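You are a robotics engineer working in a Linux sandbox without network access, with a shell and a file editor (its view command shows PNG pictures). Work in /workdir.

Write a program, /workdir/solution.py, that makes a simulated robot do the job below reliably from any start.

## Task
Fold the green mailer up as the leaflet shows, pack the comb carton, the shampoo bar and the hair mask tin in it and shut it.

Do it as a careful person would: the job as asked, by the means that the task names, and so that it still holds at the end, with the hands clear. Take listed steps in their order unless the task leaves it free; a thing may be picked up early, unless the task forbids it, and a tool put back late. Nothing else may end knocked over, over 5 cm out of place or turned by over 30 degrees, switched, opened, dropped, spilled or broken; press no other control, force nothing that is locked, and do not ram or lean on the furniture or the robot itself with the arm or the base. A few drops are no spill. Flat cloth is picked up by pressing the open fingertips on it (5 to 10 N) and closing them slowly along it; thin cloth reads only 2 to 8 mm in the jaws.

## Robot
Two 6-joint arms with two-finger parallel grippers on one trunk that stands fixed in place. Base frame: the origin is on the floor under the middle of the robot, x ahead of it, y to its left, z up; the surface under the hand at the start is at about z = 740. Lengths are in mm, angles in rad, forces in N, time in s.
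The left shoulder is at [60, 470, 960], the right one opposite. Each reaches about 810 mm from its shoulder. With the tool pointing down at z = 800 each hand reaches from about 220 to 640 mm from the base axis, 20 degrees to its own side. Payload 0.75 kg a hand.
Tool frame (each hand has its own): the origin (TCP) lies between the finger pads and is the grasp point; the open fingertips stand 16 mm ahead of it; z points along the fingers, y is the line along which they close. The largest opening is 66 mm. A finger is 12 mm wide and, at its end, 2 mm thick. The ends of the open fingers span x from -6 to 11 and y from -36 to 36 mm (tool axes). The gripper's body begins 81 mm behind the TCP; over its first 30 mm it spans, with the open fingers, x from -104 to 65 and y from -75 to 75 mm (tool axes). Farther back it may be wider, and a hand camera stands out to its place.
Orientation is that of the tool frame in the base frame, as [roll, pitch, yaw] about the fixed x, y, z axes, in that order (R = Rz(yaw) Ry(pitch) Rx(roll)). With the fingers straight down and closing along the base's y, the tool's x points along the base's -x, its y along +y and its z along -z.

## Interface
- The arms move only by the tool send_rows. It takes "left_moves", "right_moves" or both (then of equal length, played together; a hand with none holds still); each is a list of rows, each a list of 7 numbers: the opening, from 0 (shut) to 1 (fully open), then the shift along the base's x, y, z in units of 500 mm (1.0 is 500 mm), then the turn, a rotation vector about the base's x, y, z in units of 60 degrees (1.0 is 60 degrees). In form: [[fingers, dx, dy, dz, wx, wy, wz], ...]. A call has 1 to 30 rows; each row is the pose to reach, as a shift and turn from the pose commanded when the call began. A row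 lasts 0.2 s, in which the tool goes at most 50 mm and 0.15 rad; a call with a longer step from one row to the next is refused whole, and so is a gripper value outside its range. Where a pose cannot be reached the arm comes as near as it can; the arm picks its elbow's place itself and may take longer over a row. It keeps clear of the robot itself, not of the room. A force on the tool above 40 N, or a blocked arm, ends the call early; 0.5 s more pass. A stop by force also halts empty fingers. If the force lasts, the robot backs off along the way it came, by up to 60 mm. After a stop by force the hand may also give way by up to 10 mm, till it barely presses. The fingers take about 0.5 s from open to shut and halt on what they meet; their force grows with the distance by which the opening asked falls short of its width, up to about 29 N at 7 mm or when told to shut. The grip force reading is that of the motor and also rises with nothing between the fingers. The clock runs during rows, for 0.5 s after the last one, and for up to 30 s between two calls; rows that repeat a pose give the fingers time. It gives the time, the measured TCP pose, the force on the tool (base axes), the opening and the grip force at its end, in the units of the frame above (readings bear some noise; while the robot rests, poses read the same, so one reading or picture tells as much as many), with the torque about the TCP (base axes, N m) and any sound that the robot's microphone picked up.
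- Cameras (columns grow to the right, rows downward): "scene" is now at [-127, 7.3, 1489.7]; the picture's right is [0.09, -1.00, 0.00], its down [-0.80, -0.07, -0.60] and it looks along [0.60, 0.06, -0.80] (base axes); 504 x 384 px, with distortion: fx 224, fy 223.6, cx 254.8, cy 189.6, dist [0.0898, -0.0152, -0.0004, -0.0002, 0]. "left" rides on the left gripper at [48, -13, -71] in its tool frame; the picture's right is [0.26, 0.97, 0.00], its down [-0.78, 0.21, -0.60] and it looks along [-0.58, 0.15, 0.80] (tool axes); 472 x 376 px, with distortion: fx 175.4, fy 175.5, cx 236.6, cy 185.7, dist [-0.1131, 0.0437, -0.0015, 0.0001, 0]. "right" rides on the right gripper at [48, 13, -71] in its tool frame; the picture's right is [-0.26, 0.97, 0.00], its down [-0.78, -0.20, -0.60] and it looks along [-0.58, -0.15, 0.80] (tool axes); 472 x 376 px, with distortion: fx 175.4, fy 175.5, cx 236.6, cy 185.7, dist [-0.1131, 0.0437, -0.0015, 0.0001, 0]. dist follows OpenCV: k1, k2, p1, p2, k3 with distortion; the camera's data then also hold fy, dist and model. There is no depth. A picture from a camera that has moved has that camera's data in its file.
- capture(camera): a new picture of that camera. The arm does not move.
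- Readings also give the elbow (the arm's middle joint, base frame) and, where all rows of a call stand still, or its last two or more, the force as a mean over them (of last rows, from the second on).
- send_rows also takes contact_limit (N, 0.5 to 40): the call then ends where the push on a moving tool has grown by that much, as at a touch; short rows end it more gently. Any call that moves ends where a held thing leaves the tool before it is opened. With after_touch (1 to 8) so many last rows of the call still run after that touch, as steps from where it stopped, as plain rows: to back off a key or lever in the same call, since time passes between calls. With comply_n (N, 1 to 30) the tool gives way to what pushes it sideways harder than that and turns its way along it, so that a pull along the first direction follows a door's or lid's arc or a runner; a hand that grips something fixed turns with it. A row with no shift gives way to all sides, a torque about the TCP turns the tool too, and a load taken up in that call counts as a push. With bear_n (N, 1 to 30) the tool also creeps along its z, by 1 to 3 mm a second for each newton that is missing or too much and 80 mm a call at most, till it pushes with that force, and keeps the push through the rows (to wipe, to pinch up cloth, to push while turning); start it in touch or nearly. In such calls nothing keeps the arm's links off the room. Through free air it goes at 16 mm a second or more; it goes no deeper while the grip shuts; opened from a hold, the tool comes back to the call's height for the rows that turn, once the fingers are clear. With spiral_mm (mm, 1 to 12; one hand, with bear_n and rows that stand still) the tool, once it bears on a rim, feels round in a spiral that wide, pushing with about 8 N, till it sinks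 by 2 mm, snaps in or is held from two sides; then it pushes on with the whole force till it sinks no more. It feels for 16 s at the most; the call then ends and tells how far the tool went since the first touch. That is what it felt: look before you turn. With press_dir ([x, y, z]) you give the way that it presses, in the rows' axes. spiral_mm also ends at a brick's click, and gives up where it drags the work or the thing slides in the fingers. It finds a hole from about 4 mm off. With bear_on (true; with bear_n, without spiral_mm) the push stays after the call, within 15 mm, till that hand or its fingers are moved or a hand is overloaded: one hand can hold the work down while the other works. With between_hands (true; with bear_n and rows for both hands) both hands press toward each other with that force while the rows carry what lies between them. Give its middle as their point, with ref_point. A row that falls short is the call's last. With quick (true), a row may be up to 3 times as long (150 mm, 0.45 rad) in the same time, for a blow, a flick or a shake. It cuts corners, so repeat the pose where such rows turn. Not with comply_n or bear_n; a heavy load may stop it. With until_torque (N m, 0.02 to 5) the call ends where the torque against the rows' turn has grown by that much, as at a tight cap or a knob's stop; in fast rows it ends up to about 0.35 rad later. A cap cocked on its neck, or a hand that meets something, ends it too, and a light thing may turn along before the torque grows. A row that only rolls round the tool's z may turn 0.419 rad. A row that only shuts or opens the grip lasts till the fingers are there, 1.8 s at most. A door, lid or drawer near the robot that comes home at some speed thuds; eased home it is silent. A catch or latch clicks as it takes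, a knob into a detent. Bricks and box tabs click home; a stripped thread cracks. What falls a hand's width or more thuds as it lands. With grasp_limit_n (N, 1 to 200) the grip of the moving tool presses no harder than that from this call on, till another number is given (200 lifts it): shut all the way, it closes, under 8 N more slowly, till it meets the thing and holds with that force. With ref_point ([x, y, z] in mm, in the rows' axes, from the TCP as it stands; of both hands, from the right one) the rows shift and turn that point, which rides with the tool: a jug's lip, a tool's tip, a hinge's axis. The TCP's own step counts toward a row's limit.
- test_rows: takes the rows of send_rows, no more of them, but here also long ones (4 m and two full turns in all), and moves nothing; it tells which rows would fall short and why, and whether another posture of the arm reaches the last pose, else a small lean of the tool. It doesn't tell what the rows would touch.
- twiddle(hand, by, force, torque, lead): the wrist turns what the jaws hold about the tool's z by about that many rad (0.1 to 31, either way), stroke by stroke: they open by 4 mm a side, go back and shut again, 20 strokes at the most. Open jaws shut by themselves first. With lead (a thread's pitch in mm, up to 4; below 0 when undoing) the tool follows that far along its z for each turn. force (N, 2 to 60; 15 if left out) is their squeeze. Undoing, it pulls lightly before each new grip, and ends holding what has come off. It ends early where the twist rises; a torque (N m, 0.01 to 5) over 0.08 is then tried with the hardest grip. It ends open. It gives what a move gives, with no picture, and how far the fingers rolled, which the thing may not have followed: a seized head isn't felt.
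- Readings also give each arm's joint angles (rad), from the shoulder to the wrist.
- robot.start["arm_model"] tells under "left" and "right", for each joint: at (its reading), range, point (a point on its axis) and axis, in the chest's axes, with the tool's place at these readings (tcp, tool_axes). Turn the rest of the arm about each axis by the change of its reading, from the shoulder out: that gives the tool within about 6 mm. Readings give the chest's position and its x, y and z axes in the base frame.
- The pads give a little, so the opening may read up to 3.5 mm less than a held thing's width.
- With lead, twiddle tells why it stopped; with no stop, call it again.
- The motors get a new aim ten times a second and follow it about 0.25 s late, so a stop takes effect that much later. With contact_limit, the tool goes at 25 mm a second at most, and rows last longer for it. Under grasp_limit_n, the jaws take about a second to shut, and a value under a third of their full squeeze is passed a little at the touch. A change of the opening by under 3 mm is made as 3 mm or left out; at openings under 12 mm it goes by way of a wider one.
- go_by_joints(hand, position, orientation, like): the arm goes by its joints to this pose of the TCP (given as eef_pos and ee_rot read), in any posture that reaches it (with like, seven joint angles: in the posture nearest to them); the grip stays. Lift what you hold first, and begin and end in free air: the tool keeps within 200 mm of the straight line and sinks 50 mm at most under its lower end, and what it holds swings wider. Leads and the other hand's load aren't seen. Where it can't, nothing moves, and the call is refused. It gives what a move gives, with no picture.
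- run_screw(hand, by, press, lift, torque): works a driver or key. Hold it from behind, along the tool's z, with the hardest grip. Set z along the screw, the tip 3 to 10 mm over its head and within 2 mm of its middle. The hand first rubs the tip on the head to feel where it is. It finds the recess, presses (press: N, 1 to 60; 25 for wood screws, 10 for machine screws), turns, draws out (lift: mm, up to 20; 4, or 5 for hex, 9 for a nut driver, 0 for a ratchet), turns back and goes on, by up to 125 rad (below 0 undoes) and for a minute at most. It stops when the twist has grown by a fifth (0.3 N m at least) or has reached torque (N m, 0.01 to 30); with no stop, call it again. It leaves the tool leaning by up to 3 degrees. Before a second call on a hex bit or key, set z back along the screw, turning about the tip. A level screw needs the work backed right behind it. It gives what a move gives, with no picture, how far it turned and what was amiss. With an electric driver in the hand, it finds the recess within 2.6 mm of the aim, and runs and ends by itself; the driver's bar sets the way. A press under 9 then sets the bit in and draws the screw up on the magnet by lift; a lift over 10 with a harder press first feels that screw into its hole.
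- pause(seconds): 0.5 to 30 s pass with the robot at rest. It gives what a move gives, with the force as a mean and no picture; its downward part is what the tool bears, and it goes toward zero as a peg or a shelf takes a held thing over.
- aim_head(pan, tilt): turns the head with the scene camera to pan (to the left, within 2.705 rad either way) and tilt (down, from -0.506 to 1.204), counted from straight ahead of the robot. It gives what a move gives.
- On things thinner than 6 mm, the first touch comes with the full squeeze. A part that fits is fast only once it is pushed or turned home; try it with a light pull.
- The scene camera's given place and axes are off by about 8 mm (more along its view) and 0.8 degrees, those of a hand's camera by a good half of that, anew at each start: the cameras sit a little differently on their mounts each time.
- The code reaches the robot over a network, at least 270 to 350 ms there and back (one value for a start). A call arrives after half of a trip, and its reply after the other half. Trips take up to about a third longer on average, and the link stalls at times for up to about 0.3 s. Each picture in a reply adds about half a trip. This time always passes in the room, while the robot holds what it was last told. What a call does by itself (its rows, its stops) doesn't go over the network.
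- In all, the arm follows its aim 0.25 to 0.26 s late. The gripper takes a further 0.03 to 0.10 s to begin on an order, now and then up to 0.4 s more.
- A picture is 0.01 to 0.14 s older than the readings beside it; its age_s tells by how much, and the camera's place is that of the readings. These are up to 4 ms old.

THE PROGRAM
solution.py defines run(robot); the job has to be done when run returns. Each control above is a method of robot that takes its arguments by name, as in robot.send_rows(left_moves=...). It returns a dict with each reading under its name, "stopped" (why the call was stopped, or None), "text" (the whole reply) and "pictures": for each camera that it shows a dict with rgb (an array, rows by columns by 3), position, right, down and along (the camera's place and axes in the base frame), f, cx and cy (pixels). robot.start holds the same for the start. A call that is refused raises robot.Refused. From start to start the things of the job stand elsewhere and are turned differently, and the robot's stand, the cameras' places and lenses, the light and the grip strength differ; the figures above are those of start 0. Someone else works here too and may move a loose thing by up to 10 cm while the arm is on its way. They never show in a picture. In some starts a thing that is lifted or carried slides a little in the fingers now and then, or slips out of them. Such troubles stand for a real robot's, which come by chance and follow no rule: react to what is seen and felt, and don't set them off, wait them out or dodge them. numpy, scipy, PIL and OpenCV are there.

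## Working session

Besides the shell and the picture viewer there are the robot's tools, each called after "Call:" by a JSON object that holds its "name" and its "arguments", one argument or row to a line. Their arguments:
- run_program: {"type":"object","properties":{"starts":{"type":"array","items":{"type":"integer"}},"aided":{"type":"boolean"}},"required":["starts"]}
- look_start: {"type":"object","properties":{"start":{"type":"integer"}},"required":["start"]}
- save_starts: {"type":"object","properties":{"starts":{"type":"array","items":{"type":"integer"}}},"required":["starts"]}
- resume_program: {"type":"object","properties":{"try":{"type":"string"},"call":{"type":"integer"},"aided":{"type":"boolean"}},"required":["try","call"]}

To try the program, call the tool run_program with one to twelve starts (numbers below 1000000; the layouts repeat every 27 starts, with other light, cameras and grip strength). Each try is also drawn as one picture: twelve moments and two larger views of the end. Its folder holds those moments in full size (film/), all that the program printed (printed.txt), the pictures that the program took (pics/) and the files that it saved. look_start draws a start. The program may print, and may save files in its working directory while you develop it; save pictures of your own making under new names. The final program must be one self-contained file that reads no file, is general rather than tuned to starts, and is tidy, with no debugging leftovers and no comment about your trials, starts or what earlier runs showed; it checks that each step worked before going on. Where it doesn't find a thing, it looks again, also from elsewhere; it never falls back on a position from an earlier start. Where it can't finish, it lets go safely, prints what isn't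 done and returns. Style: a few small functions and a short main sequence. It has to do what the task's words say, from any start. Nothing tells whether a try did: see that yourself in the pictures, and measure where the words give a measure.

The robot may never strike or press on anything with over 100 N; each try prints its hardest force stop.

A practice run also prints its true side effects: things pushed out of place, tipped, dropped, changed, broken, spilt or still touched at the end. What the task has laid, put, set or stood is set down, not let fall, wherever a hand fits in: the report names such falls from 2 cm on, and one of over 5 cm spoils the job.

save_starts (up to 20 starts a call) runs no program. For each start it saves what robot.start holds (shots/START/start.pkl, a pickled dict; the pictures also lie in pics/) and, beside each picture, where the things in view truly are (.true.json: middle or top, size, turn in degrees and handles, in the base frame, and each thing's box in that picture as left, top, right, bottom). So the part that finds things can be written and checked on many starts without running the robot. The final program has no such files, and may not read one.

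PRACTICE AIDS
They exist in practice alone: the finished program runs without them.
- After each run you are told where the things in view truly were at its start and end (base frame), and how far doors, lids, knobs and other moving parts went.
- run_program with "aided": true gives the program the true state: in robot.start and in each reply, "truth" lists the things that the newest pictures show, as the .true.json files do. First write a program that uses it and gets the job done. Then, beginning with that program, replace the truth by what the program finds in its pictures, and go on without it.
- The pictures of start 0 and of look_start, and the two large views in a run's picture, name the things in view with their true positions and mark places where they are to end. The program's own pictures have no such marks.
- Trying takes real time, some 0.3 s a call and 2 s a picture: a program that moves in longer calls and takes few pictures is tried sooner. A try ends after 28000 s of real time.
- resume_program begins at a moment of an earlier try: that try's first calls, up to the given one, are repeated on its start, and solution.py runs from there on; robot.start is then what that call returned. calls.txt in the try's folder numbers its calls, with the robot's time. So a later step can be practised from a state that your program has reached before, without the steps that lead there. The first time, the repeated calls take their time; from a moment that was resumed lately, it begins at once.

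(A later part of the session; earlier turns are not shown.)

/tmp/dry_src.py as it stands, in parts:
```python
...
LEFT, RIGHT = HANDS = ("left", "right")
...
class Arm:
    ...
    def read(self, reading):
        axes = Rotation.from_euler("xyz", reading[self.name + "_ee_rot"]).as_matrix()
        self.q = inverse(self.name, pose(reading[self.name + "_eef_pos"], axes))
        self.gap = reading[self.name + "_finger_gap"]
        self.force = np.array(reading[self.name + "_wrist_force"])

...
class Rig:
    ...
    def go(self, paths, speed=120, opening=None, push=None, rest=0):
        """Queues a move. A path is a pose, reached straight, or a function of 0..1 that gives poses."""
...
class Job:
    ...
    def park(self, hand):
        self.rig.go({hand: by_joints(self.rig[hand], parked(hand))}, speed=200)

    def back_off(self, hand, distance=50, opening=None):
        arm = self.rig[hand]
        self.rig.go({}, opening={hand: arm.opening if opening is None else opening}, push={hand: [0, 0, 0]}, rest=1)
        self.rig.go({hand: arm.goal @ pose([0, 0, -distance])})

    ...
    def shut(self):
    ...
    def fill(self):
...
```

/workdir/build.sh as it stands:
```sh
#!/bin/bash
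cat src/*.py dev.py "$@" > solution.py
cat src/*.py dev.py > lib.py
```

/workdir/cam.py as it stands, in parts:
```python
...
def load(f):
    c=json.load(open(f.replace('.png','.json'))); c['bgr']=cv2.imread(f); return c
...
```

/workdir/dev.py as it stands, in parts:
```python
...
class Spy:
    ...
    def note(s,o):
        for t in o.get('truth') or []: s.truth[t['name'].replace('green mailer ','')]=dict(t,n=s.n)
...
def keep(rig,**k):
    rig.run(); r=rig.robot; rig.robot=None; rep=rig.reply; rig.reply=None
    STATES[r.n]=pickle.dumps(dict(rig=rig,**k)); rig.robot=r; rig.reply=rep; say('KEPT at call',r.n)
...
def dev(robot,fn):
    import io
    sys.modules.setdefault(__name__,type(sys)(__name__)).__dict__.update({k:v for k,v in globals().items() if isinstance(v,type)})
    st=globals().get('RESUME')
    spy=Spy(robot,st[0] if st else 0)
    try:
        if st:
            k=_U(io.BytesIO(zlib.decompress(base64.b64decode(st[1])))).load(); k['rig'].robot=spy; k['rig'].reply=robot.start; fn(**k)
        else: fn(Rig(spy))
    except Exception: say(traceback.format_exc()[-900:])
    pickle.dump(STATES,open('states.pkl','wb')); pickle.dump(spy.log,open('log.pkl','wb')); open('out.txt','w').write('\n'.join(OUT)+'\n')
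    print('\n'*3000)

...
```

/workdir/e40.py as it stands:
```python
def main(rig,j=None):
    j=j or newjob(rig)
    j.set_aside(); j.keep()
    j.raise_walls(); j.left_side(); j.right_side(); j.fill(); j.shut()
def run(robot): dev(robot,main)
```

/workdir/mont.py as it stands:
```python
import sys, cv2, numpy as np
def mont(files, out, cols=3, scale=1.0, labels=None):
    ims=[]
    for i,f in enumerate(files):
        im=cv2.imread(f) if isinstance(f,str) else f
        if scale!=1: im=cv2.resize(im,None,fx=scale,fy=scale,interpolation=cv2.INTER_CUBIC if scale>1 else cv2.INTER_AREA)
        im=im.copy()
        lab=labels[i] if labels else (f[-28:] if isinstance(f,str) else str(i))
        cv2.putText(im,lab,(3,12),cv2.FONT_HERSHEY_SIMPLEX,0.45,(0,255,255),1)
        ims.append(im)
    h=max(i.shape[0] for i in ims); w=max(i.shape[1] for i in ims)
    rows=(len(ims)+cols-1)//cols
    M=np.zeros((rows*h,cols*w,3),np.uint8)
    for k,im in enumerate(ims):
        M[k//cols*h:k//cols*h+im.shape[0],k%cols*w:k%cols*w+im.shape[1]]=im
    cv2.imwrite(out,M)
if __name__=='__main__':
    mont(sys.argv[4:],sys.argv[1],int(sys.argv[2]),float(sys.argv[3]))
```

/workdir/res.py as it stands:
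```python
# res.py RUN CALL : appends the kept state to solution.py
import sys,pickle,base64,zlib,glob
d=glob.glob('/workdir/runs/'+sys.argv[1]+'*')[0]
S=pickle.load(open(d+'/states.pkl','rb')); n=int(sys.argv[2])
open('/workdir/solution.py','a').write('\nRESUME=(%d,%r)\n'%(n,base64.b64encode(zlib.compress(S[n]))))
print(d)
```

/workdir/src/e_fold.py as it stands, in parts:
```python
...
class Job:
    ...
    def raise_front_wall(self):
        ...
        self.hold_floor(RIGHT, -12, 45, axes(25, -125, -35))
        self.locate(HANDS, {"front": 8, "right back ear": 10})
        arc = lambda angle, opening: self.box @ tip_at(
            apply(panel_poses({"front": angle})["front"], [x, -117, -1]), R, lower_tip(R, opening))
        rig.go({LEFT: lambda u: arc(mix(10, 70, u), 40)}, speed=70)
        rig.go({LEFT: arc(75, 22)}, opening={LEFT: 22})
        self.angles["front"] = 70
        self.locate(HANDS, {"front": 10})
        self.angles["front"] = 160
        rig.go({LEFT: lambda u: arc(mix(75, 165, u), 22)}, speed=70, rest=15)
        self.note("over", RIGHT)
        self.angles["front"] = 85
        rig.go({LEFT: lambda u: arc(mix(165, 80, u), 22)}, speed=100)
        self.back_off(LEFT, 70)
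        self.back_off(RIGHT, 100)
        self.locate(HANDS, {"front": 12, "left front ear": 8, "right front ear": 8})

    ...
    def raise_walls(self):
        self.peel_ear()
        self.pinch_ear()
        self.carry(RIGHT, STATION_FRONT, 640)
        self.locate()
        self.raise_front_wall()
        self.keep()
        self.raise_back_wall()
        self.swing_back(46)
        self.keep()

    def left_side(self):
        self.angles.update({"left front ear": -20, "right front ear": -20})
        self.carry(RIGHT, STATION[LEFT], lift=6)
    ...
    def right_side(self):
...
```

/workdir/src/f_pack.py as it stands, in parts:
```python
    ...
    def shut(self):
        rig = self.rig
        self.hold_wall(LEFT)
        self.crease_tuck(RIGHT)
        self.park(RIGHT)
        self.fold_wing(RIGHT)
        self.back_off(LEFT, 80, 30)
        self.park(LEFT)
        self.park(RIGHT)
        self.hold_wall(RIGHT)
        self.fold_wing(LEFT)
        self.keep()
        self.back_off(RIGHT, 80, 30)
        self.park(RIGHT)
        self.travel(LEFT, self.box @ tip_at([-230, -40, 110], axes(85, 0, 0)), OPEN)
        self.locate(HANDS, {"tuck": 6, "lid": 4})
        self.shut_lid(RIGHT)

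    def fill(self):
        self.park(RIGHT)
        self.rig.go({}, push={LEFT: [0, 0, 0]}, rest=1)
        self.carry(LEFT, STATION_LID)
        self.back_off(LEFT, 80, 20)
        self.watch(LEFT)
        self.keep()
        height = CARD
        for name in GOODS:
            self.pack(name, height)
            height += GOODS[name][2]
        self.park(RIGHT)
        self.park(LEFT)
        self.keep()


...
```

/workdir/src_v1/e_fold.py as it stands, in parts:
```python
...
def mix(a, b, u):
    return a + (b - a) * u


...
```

```bash
cd /workdir && python3 - <<'E'
def sub(f,a,b):
    s=open(f).read(); assert a in s,(f,a); open(f,'w').write(s.replace(a,b))
f='src/f_pack.py'
sub(f,'''        self.back_off(LEFT, 80, 20)
        self.watch''','''        self.back_off(LEFT, 80, 20)
        self.park(LEFT)
        self.watch''')
sub(f,'[-230, -40, 110]','[-230, -40, 122]')
E
cat > sub.py <<'E'
def sub(f,a,b):
    s=open(f).read(); assert s.count(a)==1,(f,a,s.count(a)); open(f,'w').write(s.replace(a,b))
E
cat > last.sh <<'E'
#!/bin/bash
# last.sh [start] : the log of the last run
p=$(ls -d /workdir/runs/* | tail -1 | sed 's/_start.*//')
for d in ${p}_start${1:-*}; do echo "== $d"; sed 's/ | /|/g; s/  */ /g; s/\[ /[/g' $d/out.txt; grep '^   \[[0-9]*\] \[' $d/printed.txt | cut -c1-200 | head -${2:-12}; done
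E
./build.sh e40.py
```

```text
(no output)
```

Call:
{"name": "run_program", "arguments": {
  "starts": [12],
  "aided": true
}}

```text
start 12: the program ran to its end; ended at 323 s after 117 calls; force stops 1, the hardest at 40 N; side effects: order box is still touched; order box front is still touched; picture: runs/058_start12/film.png
truly, at the start (base frame, mm): green mailer middle [357.0, -157.0, 741.0], turned -117.0 degrees; comb carton middle [441.0, 167.0, 748.0], turned -130.0 degrees; green mailer inside top [361.0, -158.0, 743.0], turned -117.0 degrees; shampoo bar middle [594.0, 53.0, 750.0], turned -111.0 degrees; hair mask tin middle [321.0, 94.0, 749.0], turned -115.0 degrees; green mailer front wall middle [274.0, -114.0, 741.0], turned to 0.0 degrees (shut 90.0, open 0.0); green mailer left front ear middle [328.0, -11.0, 741.0], turned to -0.0 degrees (shut 90.0, open 0.0); green mailer left outer wall middle [416.0, -42.0, 741.0], turned to -0.0 degrees (shut 90.0, open 0.0); green mailer right front ear middle [221.0, -218.0, 741.0], turned to -0.0 degrees (shut 90.0, open 0.0); green mailer back wall middle [442.0, -200.0, 741.0], turned to -0.0 degrees (shut 90.0, open 0.0); green mailer right outer wall middle [298.0, -271.0, 741.0], turned to -0.0 degrees (shut 90.0, open 0.0); green mailer left wall top middle [434.0, -7.0, 741.0], turned to 0.0 degrees (shut 90.0, open 0.0); green mailer left back ear middle [493.0, -96.0, 741.0], turned to 0.0 degrees (shut 90.0, open 0.0); green mailer right wall top middle [281.0, -306.0, 741.0], turned to 0.0 degrees (shut 90.0, open 0.0); green mailer right back ear middle [387.0, -303.0, 741.0], turned to 0.0 degrees (shut 90.0, open 0.0); green mailer left inner wall middle [452.0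, 27.0, 741.0], turned to 0.0 degrees (shut 90.0, open 0.0)
truly, at the end (base frame, mm): green mailer middle [374.0, -59.0, 741.0], turned -144.0 degrees; comb carton middle [472.0, -641.0, 748.0], turned 81.0 degrees; green mailer inside top [376.0, -62.0, 743.0], turned -144.0 degrees; shampoo bar middle [344.0, -765.0, 750.0], turned 180.0 degrees; hair mask tin middle [346.0, -638.0, 749.0], turned -155.0 degrees; green mailer front wall middle [357.0, -35.0, 761.0], turned to 146.9 degrees (shut 90.0, open 0.0); green mailer back wall middle [430.0, -135.0, 742.0], turned to 0.0 degrees (shut 90.0, open 0.0); green mailer left front ear middle [444.0, 38.0, 770.0], turned to -27.9 degrees (shut 90.0, open 0.0); green mailer left outer wall middle [479.0, 17.0, 742.0], turned to 0.5 degrees (shut 90.0, open 0.0); green mailer left back ear middle [523.0, -66.0, 742.0], turned to 1.0 degrees (shut 90.0, open 0.0); green mailer right back ear middle [345.0, -195.0, 764.0], turned to 59.4 degrees (shut 90.0, open 0.0); green mailer right outer wall middle [269.0, -134.0, 742.0], turned to 0.3 degrees (shut 90.0, open 0.0); green mailer lid middle [484.0, -211.0, 742.0], turned to -0.0 degrees (shut 90.0, open 0.0); green mailer right front ear middle [260.0, -95.0, 771.0], turned to -27.9 degrees (shut 90.0, open 0.0); green mailer left wall top middle [510.0, 40.0, 742.0], turned to 0.3 degrees (shut 90.0, open 0.0); green mailer left lid wing middle [572.0, -147.0, 742.0], turned to 1.2 degrees (shut 90.0, open 0.0)
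truly, parts that move: green mailer front wall turns from 90 (shut) to 0 (open) degrees: 0 at the start, 0 to 147 on the way, 146.9 at the end; green mailer left front ear turns from 90 (shut) to 0 (open) degrees: -0 at the start, -28.4 to 0.9 on the way, -27.9 at the end; green mailer left outer wall turns from 90 (shut) to 0 (open) degrees: -0 at the start, -0 to 0.6 on the way, 0.5 at the end; green mailer right front ear turns from 90 (shut) to 0 (open) degrees: -0 at the start, -28.4 to -0 on the way, -27.9 at the end; green mailer back wall turns from 90 (shut) to 0 (open) degrees: -0 at the start, -0.6 to 2 on the way, 0 at the end; green mailer right outer wall turns from 90 (shut) to 0 (open) degrees: -0 at the start, -0.5 to 0.4 on the way, 0.3 at the end; green mailer left wall top turns from 90 (shut) to 0 (open) degrees: 0 at the start, 0 to 0.4 on the way, 0.3 at the end; green mailer left back ear turns from 90 (shut) to 0 (open) degrees: 0 at the start, 0 to 1.1 on the way, 1 at the end
```

```bash
cd /workdir && ./last.sh | cut -c1-200
```

```text
== /workdir/runs/058_start12
gauge [0.9 1.6 -0.2] t 103.3
[43 103s] bare 6 box[357, -157, 741] -117 t0|
 [45] hair mask tin moved [-2. 3.6] err[-0.8 -1. ] 0
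[47 121s] lifted hair mask tin box[357, -157, 741] -117 t0||r [-207 -147 38] e[1 0 0] F[11 21 -8] g55
[49 129s] down hair mask tin box[357, -157, 741] -117 t0||r [430 214 8] e[0 0 0] F[-5 6 6] g55
 [52] comb carton NOT SEEN
 [57] comb carton moved [3.3 5.1] err[0.3 -0.9] 0
[59 162s] lifted comb carton box[357, -157, 741] -117 t0||l [-355 19 38] e[0 1 1] F[-4 3 -8] g41
[61 168s] down comb carton box[357, -157, 741] -117 t0||l [-147 -129 7] e[-1 -1 -1] F[2 -4 5] g41
 [63] comb carton moved [-2.4 2.7] err[-1.2 0. ] 0
[65 183s] lifted comb carton box[357, -157, 742] -117 t0||r [-147 -133 39] e[0 0 0] F[-2 -5 -9] g41
[67 191s] down comb carton box[357, -157, 742] -117 t0||r [375 326 6] e[2 -3 -1] F[4 -3 5] g41
[72 205s] pressing box[357, -157, 742] -117 t0||l [-296 110 24] e[-1 -1 4] F[-8 6 11] g16
[74 209s] dragged box[357, -157, 742] -117 t0||l [-314 14 22] e[-1 1 2] F[15 -11 -2] g16
 [78] shampoo bar moved [-1. 3.7] err[-0.3 -1.7] 0
[80 227s] lifted shampoo bar box[357, -157, 742] -117 t0||l [-312 17 36] e[-1 0 -1] F[-3 1 -8] g48
[82 232s] down shampoo bar box[357, -157, 742] -117 t0||l [-145 -132 4] e[-1 -3 -3] F[0 -1 4] g48
 [85] shampoo bar moved [-5.3 0.3] err[-3.1 -1.4] 1
[87 250s] lifted shampoo bar box[357, -158, 742] -117 t0||r [-144 -135 38] e[1 -1 -1] F[0 1 -8] g48
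[89 258s] down shampoo bar box[357, -158, 742] -117 t0||r [545 269 4] e[-1 -4 -3] F[-3 3 5] g48
KEPT at call 90
[92 269s] down box[357, -158, 742] -117 t0||r [118 88 1] e[2 0 1] F[3 1 28] g59
[94 274s] peeled 50 box[359, -156, 742] -117 t0|rbe50|r [106 89 23] e[1 1 5] F[-17 -15 23] g50
 [96] moved [-2.7 2. 0.4] sd[1. 1.6 0.4] fit0.75 err[0. 1.1 0.4] rbe 23~3(22)
[99 286s] under box[359, -155, 742] -117 t0|rbe21|r [121 88 16] e[1 0 0] F[-9 -2 6] g26
[101 288s] pinched box[358, -156, 742] -116 t0|rbe39|r [118 89 25] e[-1 1 0] F[9 -1 -14] g2
 [104] moved [1. -0.2 0.4] sd[0.8 1. 0.3] fit0.78 err[0.2 -0.3 0.7]
[109 306s] lifted box[357, -48, 756] -141 t4|rbe86 lid1|l [-16 -137 19] e[0 0 -1] F[-5 5 8] g40|r [89 90 51] e[0 0 1] F[10 10 -8] g2
 [113] moved [-2.8 1.5 -0. ] sd[1.4 1.1 0.3] fit0.86 err[-1.4 -0.8 0.6] F 11~1(10) rbe 58~2(60)
 [116] moved [-1.1 2.3 -1.2] sd[1.4 1.1 0.4] fit0.80 err[-0.7 -1.1 0.5] F 72~3(68)
; j.left_side(); j.right_side(); j.fill(); j.shut()
 ~~~~~~~~~~~~~^^
 File "solution.py", line 1166, in raise_walls
 self.raise_front_wall()
 ~~~~~~~~~~~~~~~~~~~~~^^
 File "solution.py", line 931, in raise_front_wall
 self.note("over", RIGHT)
 ~~~~~~~~~^^^^^^^^^^^^^^^
 File "solution.py", line 1513, in _note
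 tell(self.rig,label,cams,self.box)
 ~~~~^^^^^^^^^^^^^^^^^^^^^^^^^^^^^^
 File "solution.py", line 1477, in tell
 rig.run(); r=rig.robot; n0=r.n
 ~~~~~~~^^
 File "solution.py", line 298, in run
 rows = rows[self.send(rows[:30], options):]
 ~~~~~~~~~^^^^^^^^^^^^^^^^^^^^
 File "solution.py", line 327, in send
 raise Failed(stop or "a pose was out of reach")
<run_path>.Failed: stopped in row 9 (left hand): the force on the tool passed its limit at 40 N (the readings are from after the stop); the commanded pose is now the measured one

   [117] ['stops so far: 1, the hardest at 40 N', 'stopped in row 9 (left hand): the force on the tool passed its limit at 40 N (the readings are from after the stop); the commanded pose is now the me
```

```bash
cd /workdir && d=runs/058_start12; ls $d/pics | grep png | tr '\n' ' '; ls $d/film; python3 mont.py v/a.png 3 1 $d/pics/052_left.png $d/pics/057_left.png $d/pics/063_right.png $d/pics/115_left.png $d/pics/116_right.png $(ls $d/film/*.png | tail -1)
```

```text
000_left.png 000_right.png 000_scene.png 005_scene.png 007_right.png 010_right.png 012_right.png 018_right.png 023_right.png 026_right.png 029_right.png 033_left.png 036_left.png 038_left.png 041_left.png 044_left.png 047_left.png 050_left.png 052_scene.png 053_scene.png 054_scene.png 055_scene.png 056_scene.png 057_scene.png 060_right.png 070_left.png 071_scene.png 073_scene.png 075_left.png 083_right.png 092_left.png 094_left.png 096_left.png 099_scene.png 101_left.png 110_right.png 121_right.png 123_right.png 126_right.png 128_right.png 131_left.png 132_right.png 136_scene.png 137_left.png 140_left.png 141_right.png 143_left.png 144_right.png 00_0s.png
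01_25s.png
02_48s.png
03_72s.png
04_98s.png
05_106s.png
06_114s.png
07_144s.png
08_189s.png
09_225s.png
10_274s.png
11_323s.png[ WARN:0@0.013] global loadsave.cpp:275 findDecoder imread_('runs/058_start12/pics/052_left.png'): can't open/read file: check file path/integrity
Traceback (most recent call last):
  File "/workdir/mont.py", line 18, in <module>
    mont(sys.argv[4:],sys.argv[1],int(sys.argv[2]),float(sys.argv[3]))
    ~~~~^^^^^^^^^^^^^^^^^^^^^^^^^^^^^^^^^^^^^^^^^^^^^^^^^^^^^^^^^^^^^^
  File "/workdir/mont.py", line 7, in mont
    im=im.copy()
       ^^^^^^^
AttributeError: 'NoneType' object has no attribute 'copy'
```

View /workdir/v/a.png

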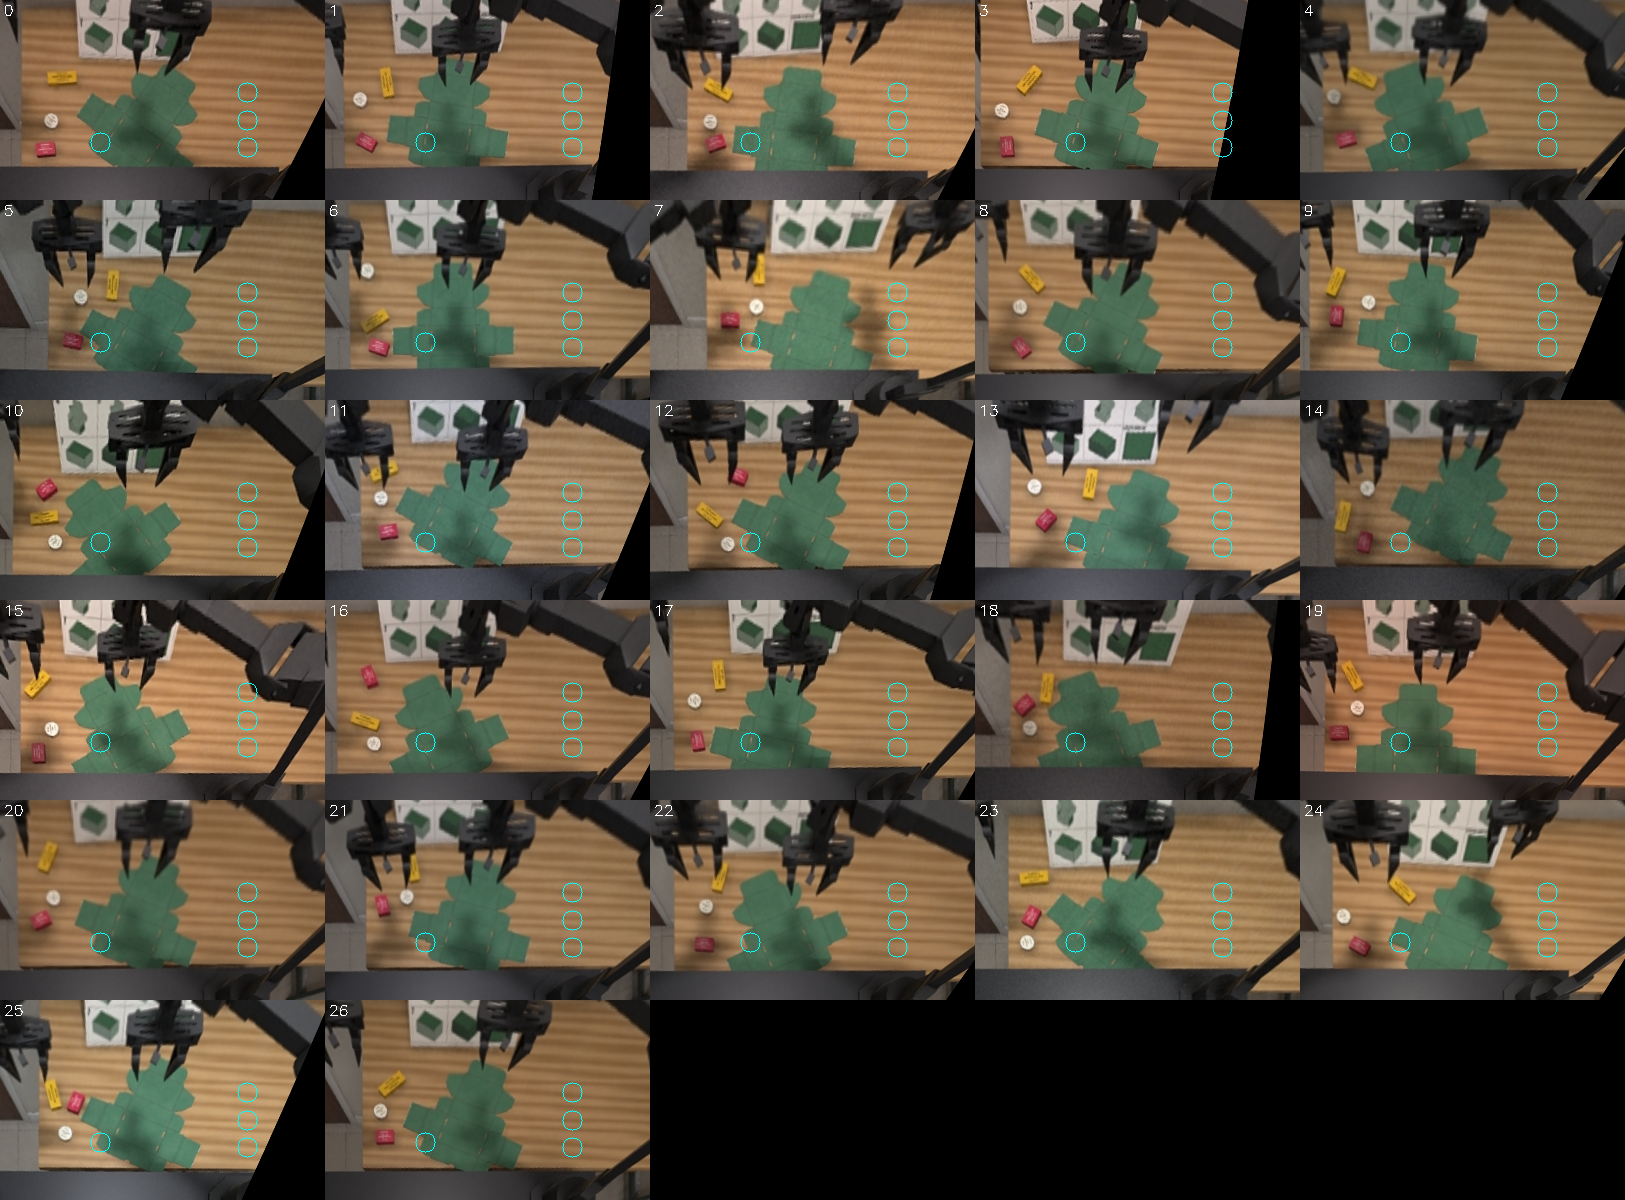

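```bash
cd /workdir && d=runs/058_start12; python3 mont.py v/a.png 3 1 $d/pics/070_left.png $d/pics/075_left.png $d/pics/083_right.png $d/pics/143_left.png $d/pics/144_right.png $(ls $d/film/*.png | tail -1); python3 - <<'E'
import pickle,numpy as np
L=pickle.load(open('/workdir/runs/058_start12/log.pkl','rb'))
print(L[-1][3]['text'][:900])
E
```

```text
t: 322.9
left_eef_pos: [380.3, -28.7, 786.8]
left_ee_rot: [-2.29, -0.002, -3.128]
left_wrist_force: [2.4, -2.7, 0.1]
left_mean force: [-18.7, 27.61, 22.31]
left_ft_torque: [0.21, -0.15, 0.28]
left_finger_gap: 20.7
left_finger_force: 0.0
left_joint angles: [0.831, 0.798, 0.0, 1.541, 1.407, 0.532, -0.339]
left_elbow: [233.0, 280.8, 1126.9]
right_eef_pos: [410.0, -93.1, 760.3]
right_ee_rot: [2.69, -0.064, 3.135]
right_wrist_force: [1.4, -1.2, 1.5]
right_mean force: [-3.96, -9.65, 19.54]
right_ft_torque: [0.08, -0.03, -0.04]
right_finger_gap: 0.0
right_finger_force: 16.5
right_joint angles: [0.675, 0.726, 0.0, 1.597, 0.648, 0.674, 0.211]
right_elbow: [249.9, -318.1, 1145.2]
left joints allow a turn about the tool's z of: [2.618, -3.316]
right joints allow a turn about the tool's z of: [2.793, -3.142]
chest position: [-0.2, 0.1, 960.0]
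chest axes: [[1.0, 0.0, 0.0003], [0.0, 1.0, -0.0001], [-0
```

View /workdir/v/a.png

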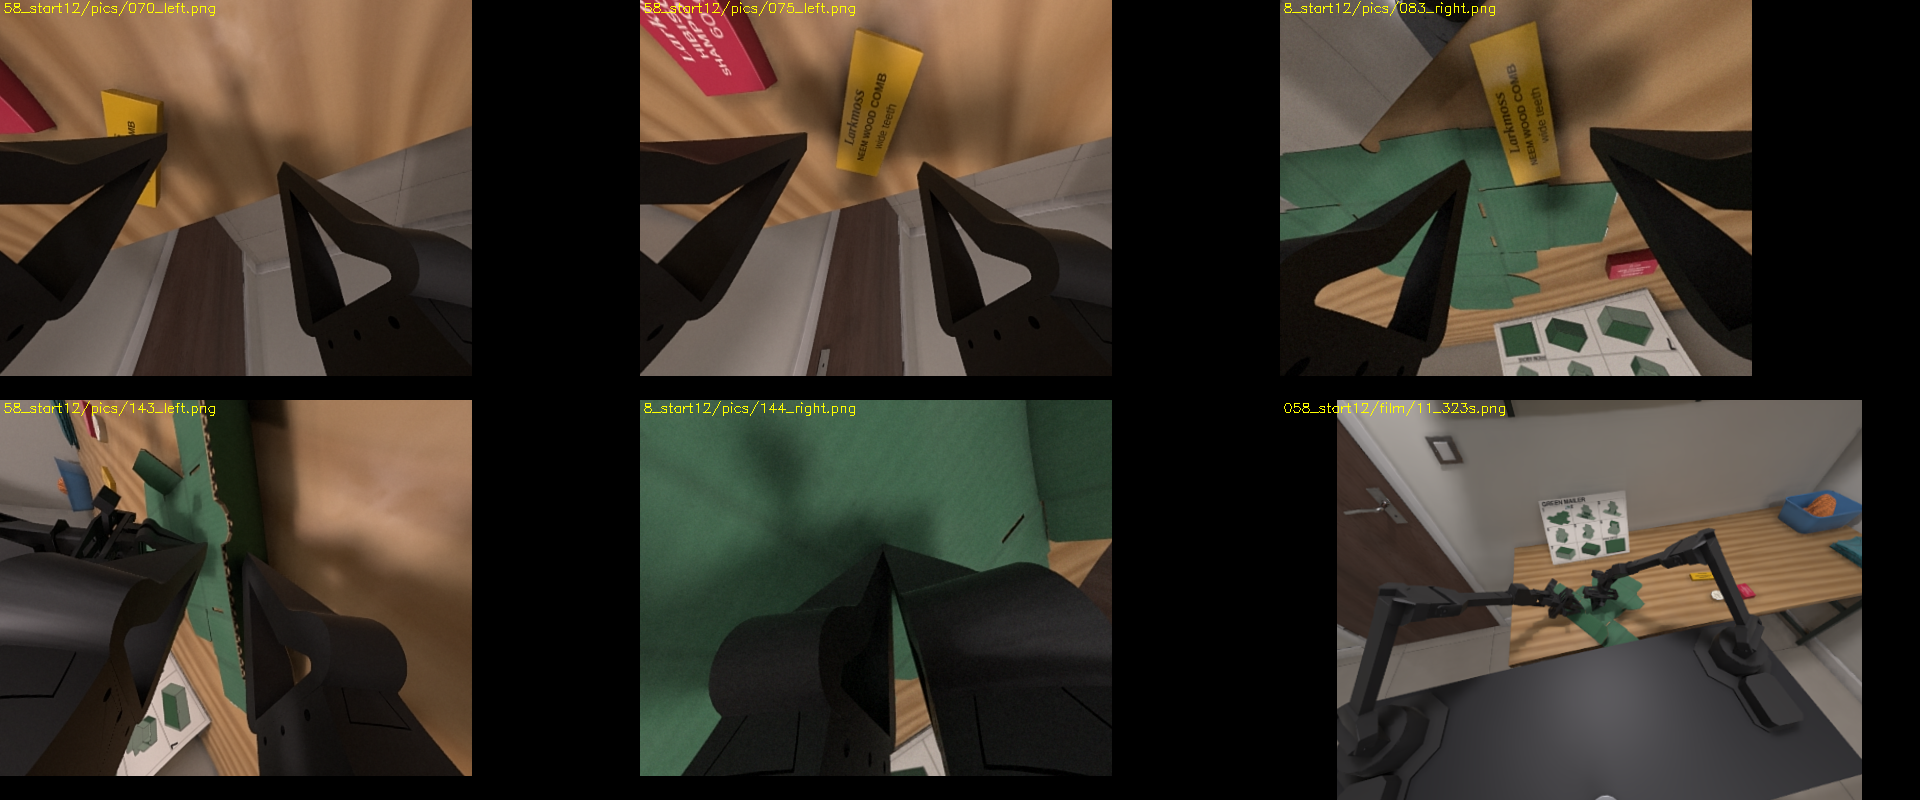

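```bash
cd /workdir && grep -H " over " runs/0[0-4]*/out.txt | grep -E "F1[0-9][0-9]" | cut -c1-220 | tail -5; grep -H -A2 " over " runs/037*/out.txt | cut -c1-200 | head; python3 - <<'E'
from lib import *
L=pickle.load(open('/workdir/runs/058_start12/log.pkl','rb'))
for n,name,k,o in L[-5:]:
    if name=='send_rows': print(n,len(k['left_moves']),o['left_eef_pos'],o['left_wrist_force'],o.get('left_mean force'),o['left_finger_gap'], np.array(k['left_moves'])[[0,8,-1],1:4]*500 if len(k['left_moves'])>8 else '')
print(o['text'][900:])
E
```

```text
runs/037_start9/out.txt:[59 138s] over box[383, -63, 741] -149 t0 | F150 lfe-40 rfe-40 lbe1 rbe59 | l [-32   6  39] e[-1  3 11] F[-11  13  15] g21 | r [21 49  3] e[0 8 1] F[ 3 -4 16] g0
runs/037_start9/out.txt:[59 138s] over box[383, -63, 741] -149 t0 | F150 lfe-40 rfe-40 lbe1 rbe59 | l [-32   6  39] e[-1  3 11] F[-11  13  15] g21 | r [21 49  3] e[0 8 1] F[ 3 -4 16] g0
runs/037_start9/out.txt-   [62] moved [ 0.7 13.6 -5.2] sd[1.  1.  0.3] fit0.82 err[-3.9  2.4 -0.7] F 83~2(85) lfe -4~4(-18) rfe 0~8(-18)
runs/037_start9/out.txt-KEPT at call 62
114 6 [328.7, 30.2, 808.4] [-9.4, 11.6, 6.4] None 22.1 
117 22 [380.3, -28.7, 786.8] [2.4, -2.7, 0.1] [-18.7, 27.61, 22.31] 20.7 [[  9.8  -7.9   1.7]
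 [ 47.2 -59.5 -37.9]
 [ 47.2 -59.5 -37.9]]
.0003, 0.0001, 1.0]]
head pan, tilt: [-0.222, 0.901]
stops so far: 1, the hardest at 40 N
stopped in row 9 (left hand): the force on the tool passed its limit at 40 N (the readings are from after the stop); the commanded pose is now the measured one
```

```bash
cd /workdir && python3 - <<'E'
from sub import sub
f='src/e_fold.py'
sub(f,'''        self.angles["front"] = 160
        rig.go({LEFT: lambda u: arc(mix(75, 165, u), 22)}, speed=70, rest=15)
        self.note("over", RIGHT)
        self.angles["front"] = 85
        rig.go({LEFT: lambda u: arc(mix(165, 80, u), 22)}, speed=100)
''','''        self.keep()
        for a, b in ((75, 100), (100, 120), (120, 135), (135, 145), (145, 150), (150, 155)):
            rig.go({LEFT: lambda u: arc(mix(a, b, u), 22)}, speed=70, rest=2)
            self.note("over %d" % b, RIGHT)
        self.angles["front"] = 85
        rig.go({LEFT: lambda u: arc(mix(155, 80, u), 22)}, speed=100)
''')
E
cat > e41.py <<'E'
def main(rig,j):
    j.raise_walls(); j.left_side(); j.right_side(); j.fill(); j.shut()
def run(robot): dev(robot,main)
E
sed -i "s/say(traceback.format_exc()\[-900:\])/say('EXC',str(sys.exc_info()[1])[:90],[(f.name,f.lineno) for f in traceback.extract_tb(sys.exc_info()[2])[2:]])/" dev.py
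cat > go.sh <<'E'
#!/bin/bash
# go.sh exp RUN CALL
./build.sh $1.py && python3 res.py $2 $3
E
./go.sh e41 058 90
```

```text
/workdir/runs/058_start12
```

Call:
{"name": "resume_program", "arguments": {
  "try": "runs/058_start12",
  "call": 90,
  "aided": true
}}

```text
start 12: the program ran to its end; ended at 971 s after 312 calls; force stops 0; side effects: order box on the floor; picture: runs/059_start12/film.png
truly, at the start (base frame, mm): green mailer middle [357.0, -157.0, 741.0], turned -117.0 degrees; comb carton middle [441.0, 167.0, 748.0], turned -130.0 degrees; green mailer inside top [361.0, -158.0, 743.0], turned -117.0 degrees; shampoo bar middle [594.0, 53.0, 750.0], turned -111.0 degrees; hair mask tin middle [321.0, 94.0, 749.0], turned -115.0 degrees; green mailer front wall middle [274.0, -114.0, 741.0], turned to 0.0 degrees (shut 90.0, open 0.0); green mailer left front ear middle [328.0, -11.0, 741.0], turned to -0.0 degrees (shut 90.0, open 0.0); green mailer left outer wall middle [416.0, -42.0, 741.0], turned to -0.0 degrees (shut 90.0, open 0.0); green mailer right front ear middle [221.0, -218.0, 741.0], turned to -0.0 degrees (shut 90.0, open 0.0); green mailer back wall middle [442.0, -200.0, 741.0], turned to -0.0 degrees (shut 90.0, open 0.0); green mailer right outer wall middle [298.0, -271.0, 741.0], turned to -0.0 degrees (shut 90.0, open 0.0); green mailer left wall top middle [434.0, -7.0, 741.0], turned to 0.0 degrees (shut 90.0, open 0.0); green mailer left back ear middle [493.0, -96.0, 741.0], turned to 0.0 degrees (shut 90.0, open 0.0); green mailer right wall top middle [281.0, -306.0, 741.0], turned to 0.0 degrees (shut 90.0, open 0.0); green mailer right back ear middle [387.0, -303.0, 741.0], turned to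 0.0 degrees (shut 90.0, open 0.0); green mailer left inner wall middle [452.0, 27.0, 741.0], turned to 0.0 degrees (shut 90.0, open 0.0)
truly, at the end (base frame, mm): green mailer middle [694.0, 349.0, 60.0], turned -34.0 degrees; comb carton middle [391.0, 1.0, 748.0], turned 96.0 degrees; green mailer inside top [695.0, 350.0, 56.0], turned -34.0 degrees; shampoo bar middle [375.0, 7.0, 766.0], turned 12.0 degrees; hair mask tin middle [366.0, 7.0, 785.0], turned -19.0 degrees
truly, parts that move: green mailer front wall turns from 90 (shut) to 0 (open) degrees: 0 at the start, 0 to 150.8 on the way, 83.5 at the end; green mailer left front ear turns from 90 (shut) to 0 (open) degrees: -0 at the start, -42.2 to 153.3 on the way, 89.6 at the end; green mailer left outer wall turns from 90 (shut) to 0 (open) degrees: -0 at the start, -0 to 90.4 on the way, 89.9 at the end; green mailer right front ear turns from 90 (shut) to 0 (open) degrees: -0 at the start, -42.2 to 156.7 on the way, 89.5 at the end; green mailer back wall turns from 90 (shut) to 0 (open) degrees: -0 at the start, -0.5 to 90.9 on the way, 82.7 at the end; green mailer right outer wall turns from 90 (shut) to 0 (open) degrees: -0 at the start, -0.5 to 91.5 on the way, 89.8 at the end; green mailer left wall top turns from 90 (shut) to 0 (open) degrees: 0 at the start, 0 to 78 on the way, 70.8 at the end; green mailer left back ear turns from 90 (shut) to 0 (open) degrees: 0 at the start, 0 to 167.1 on the way, 89.6 at the end
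```

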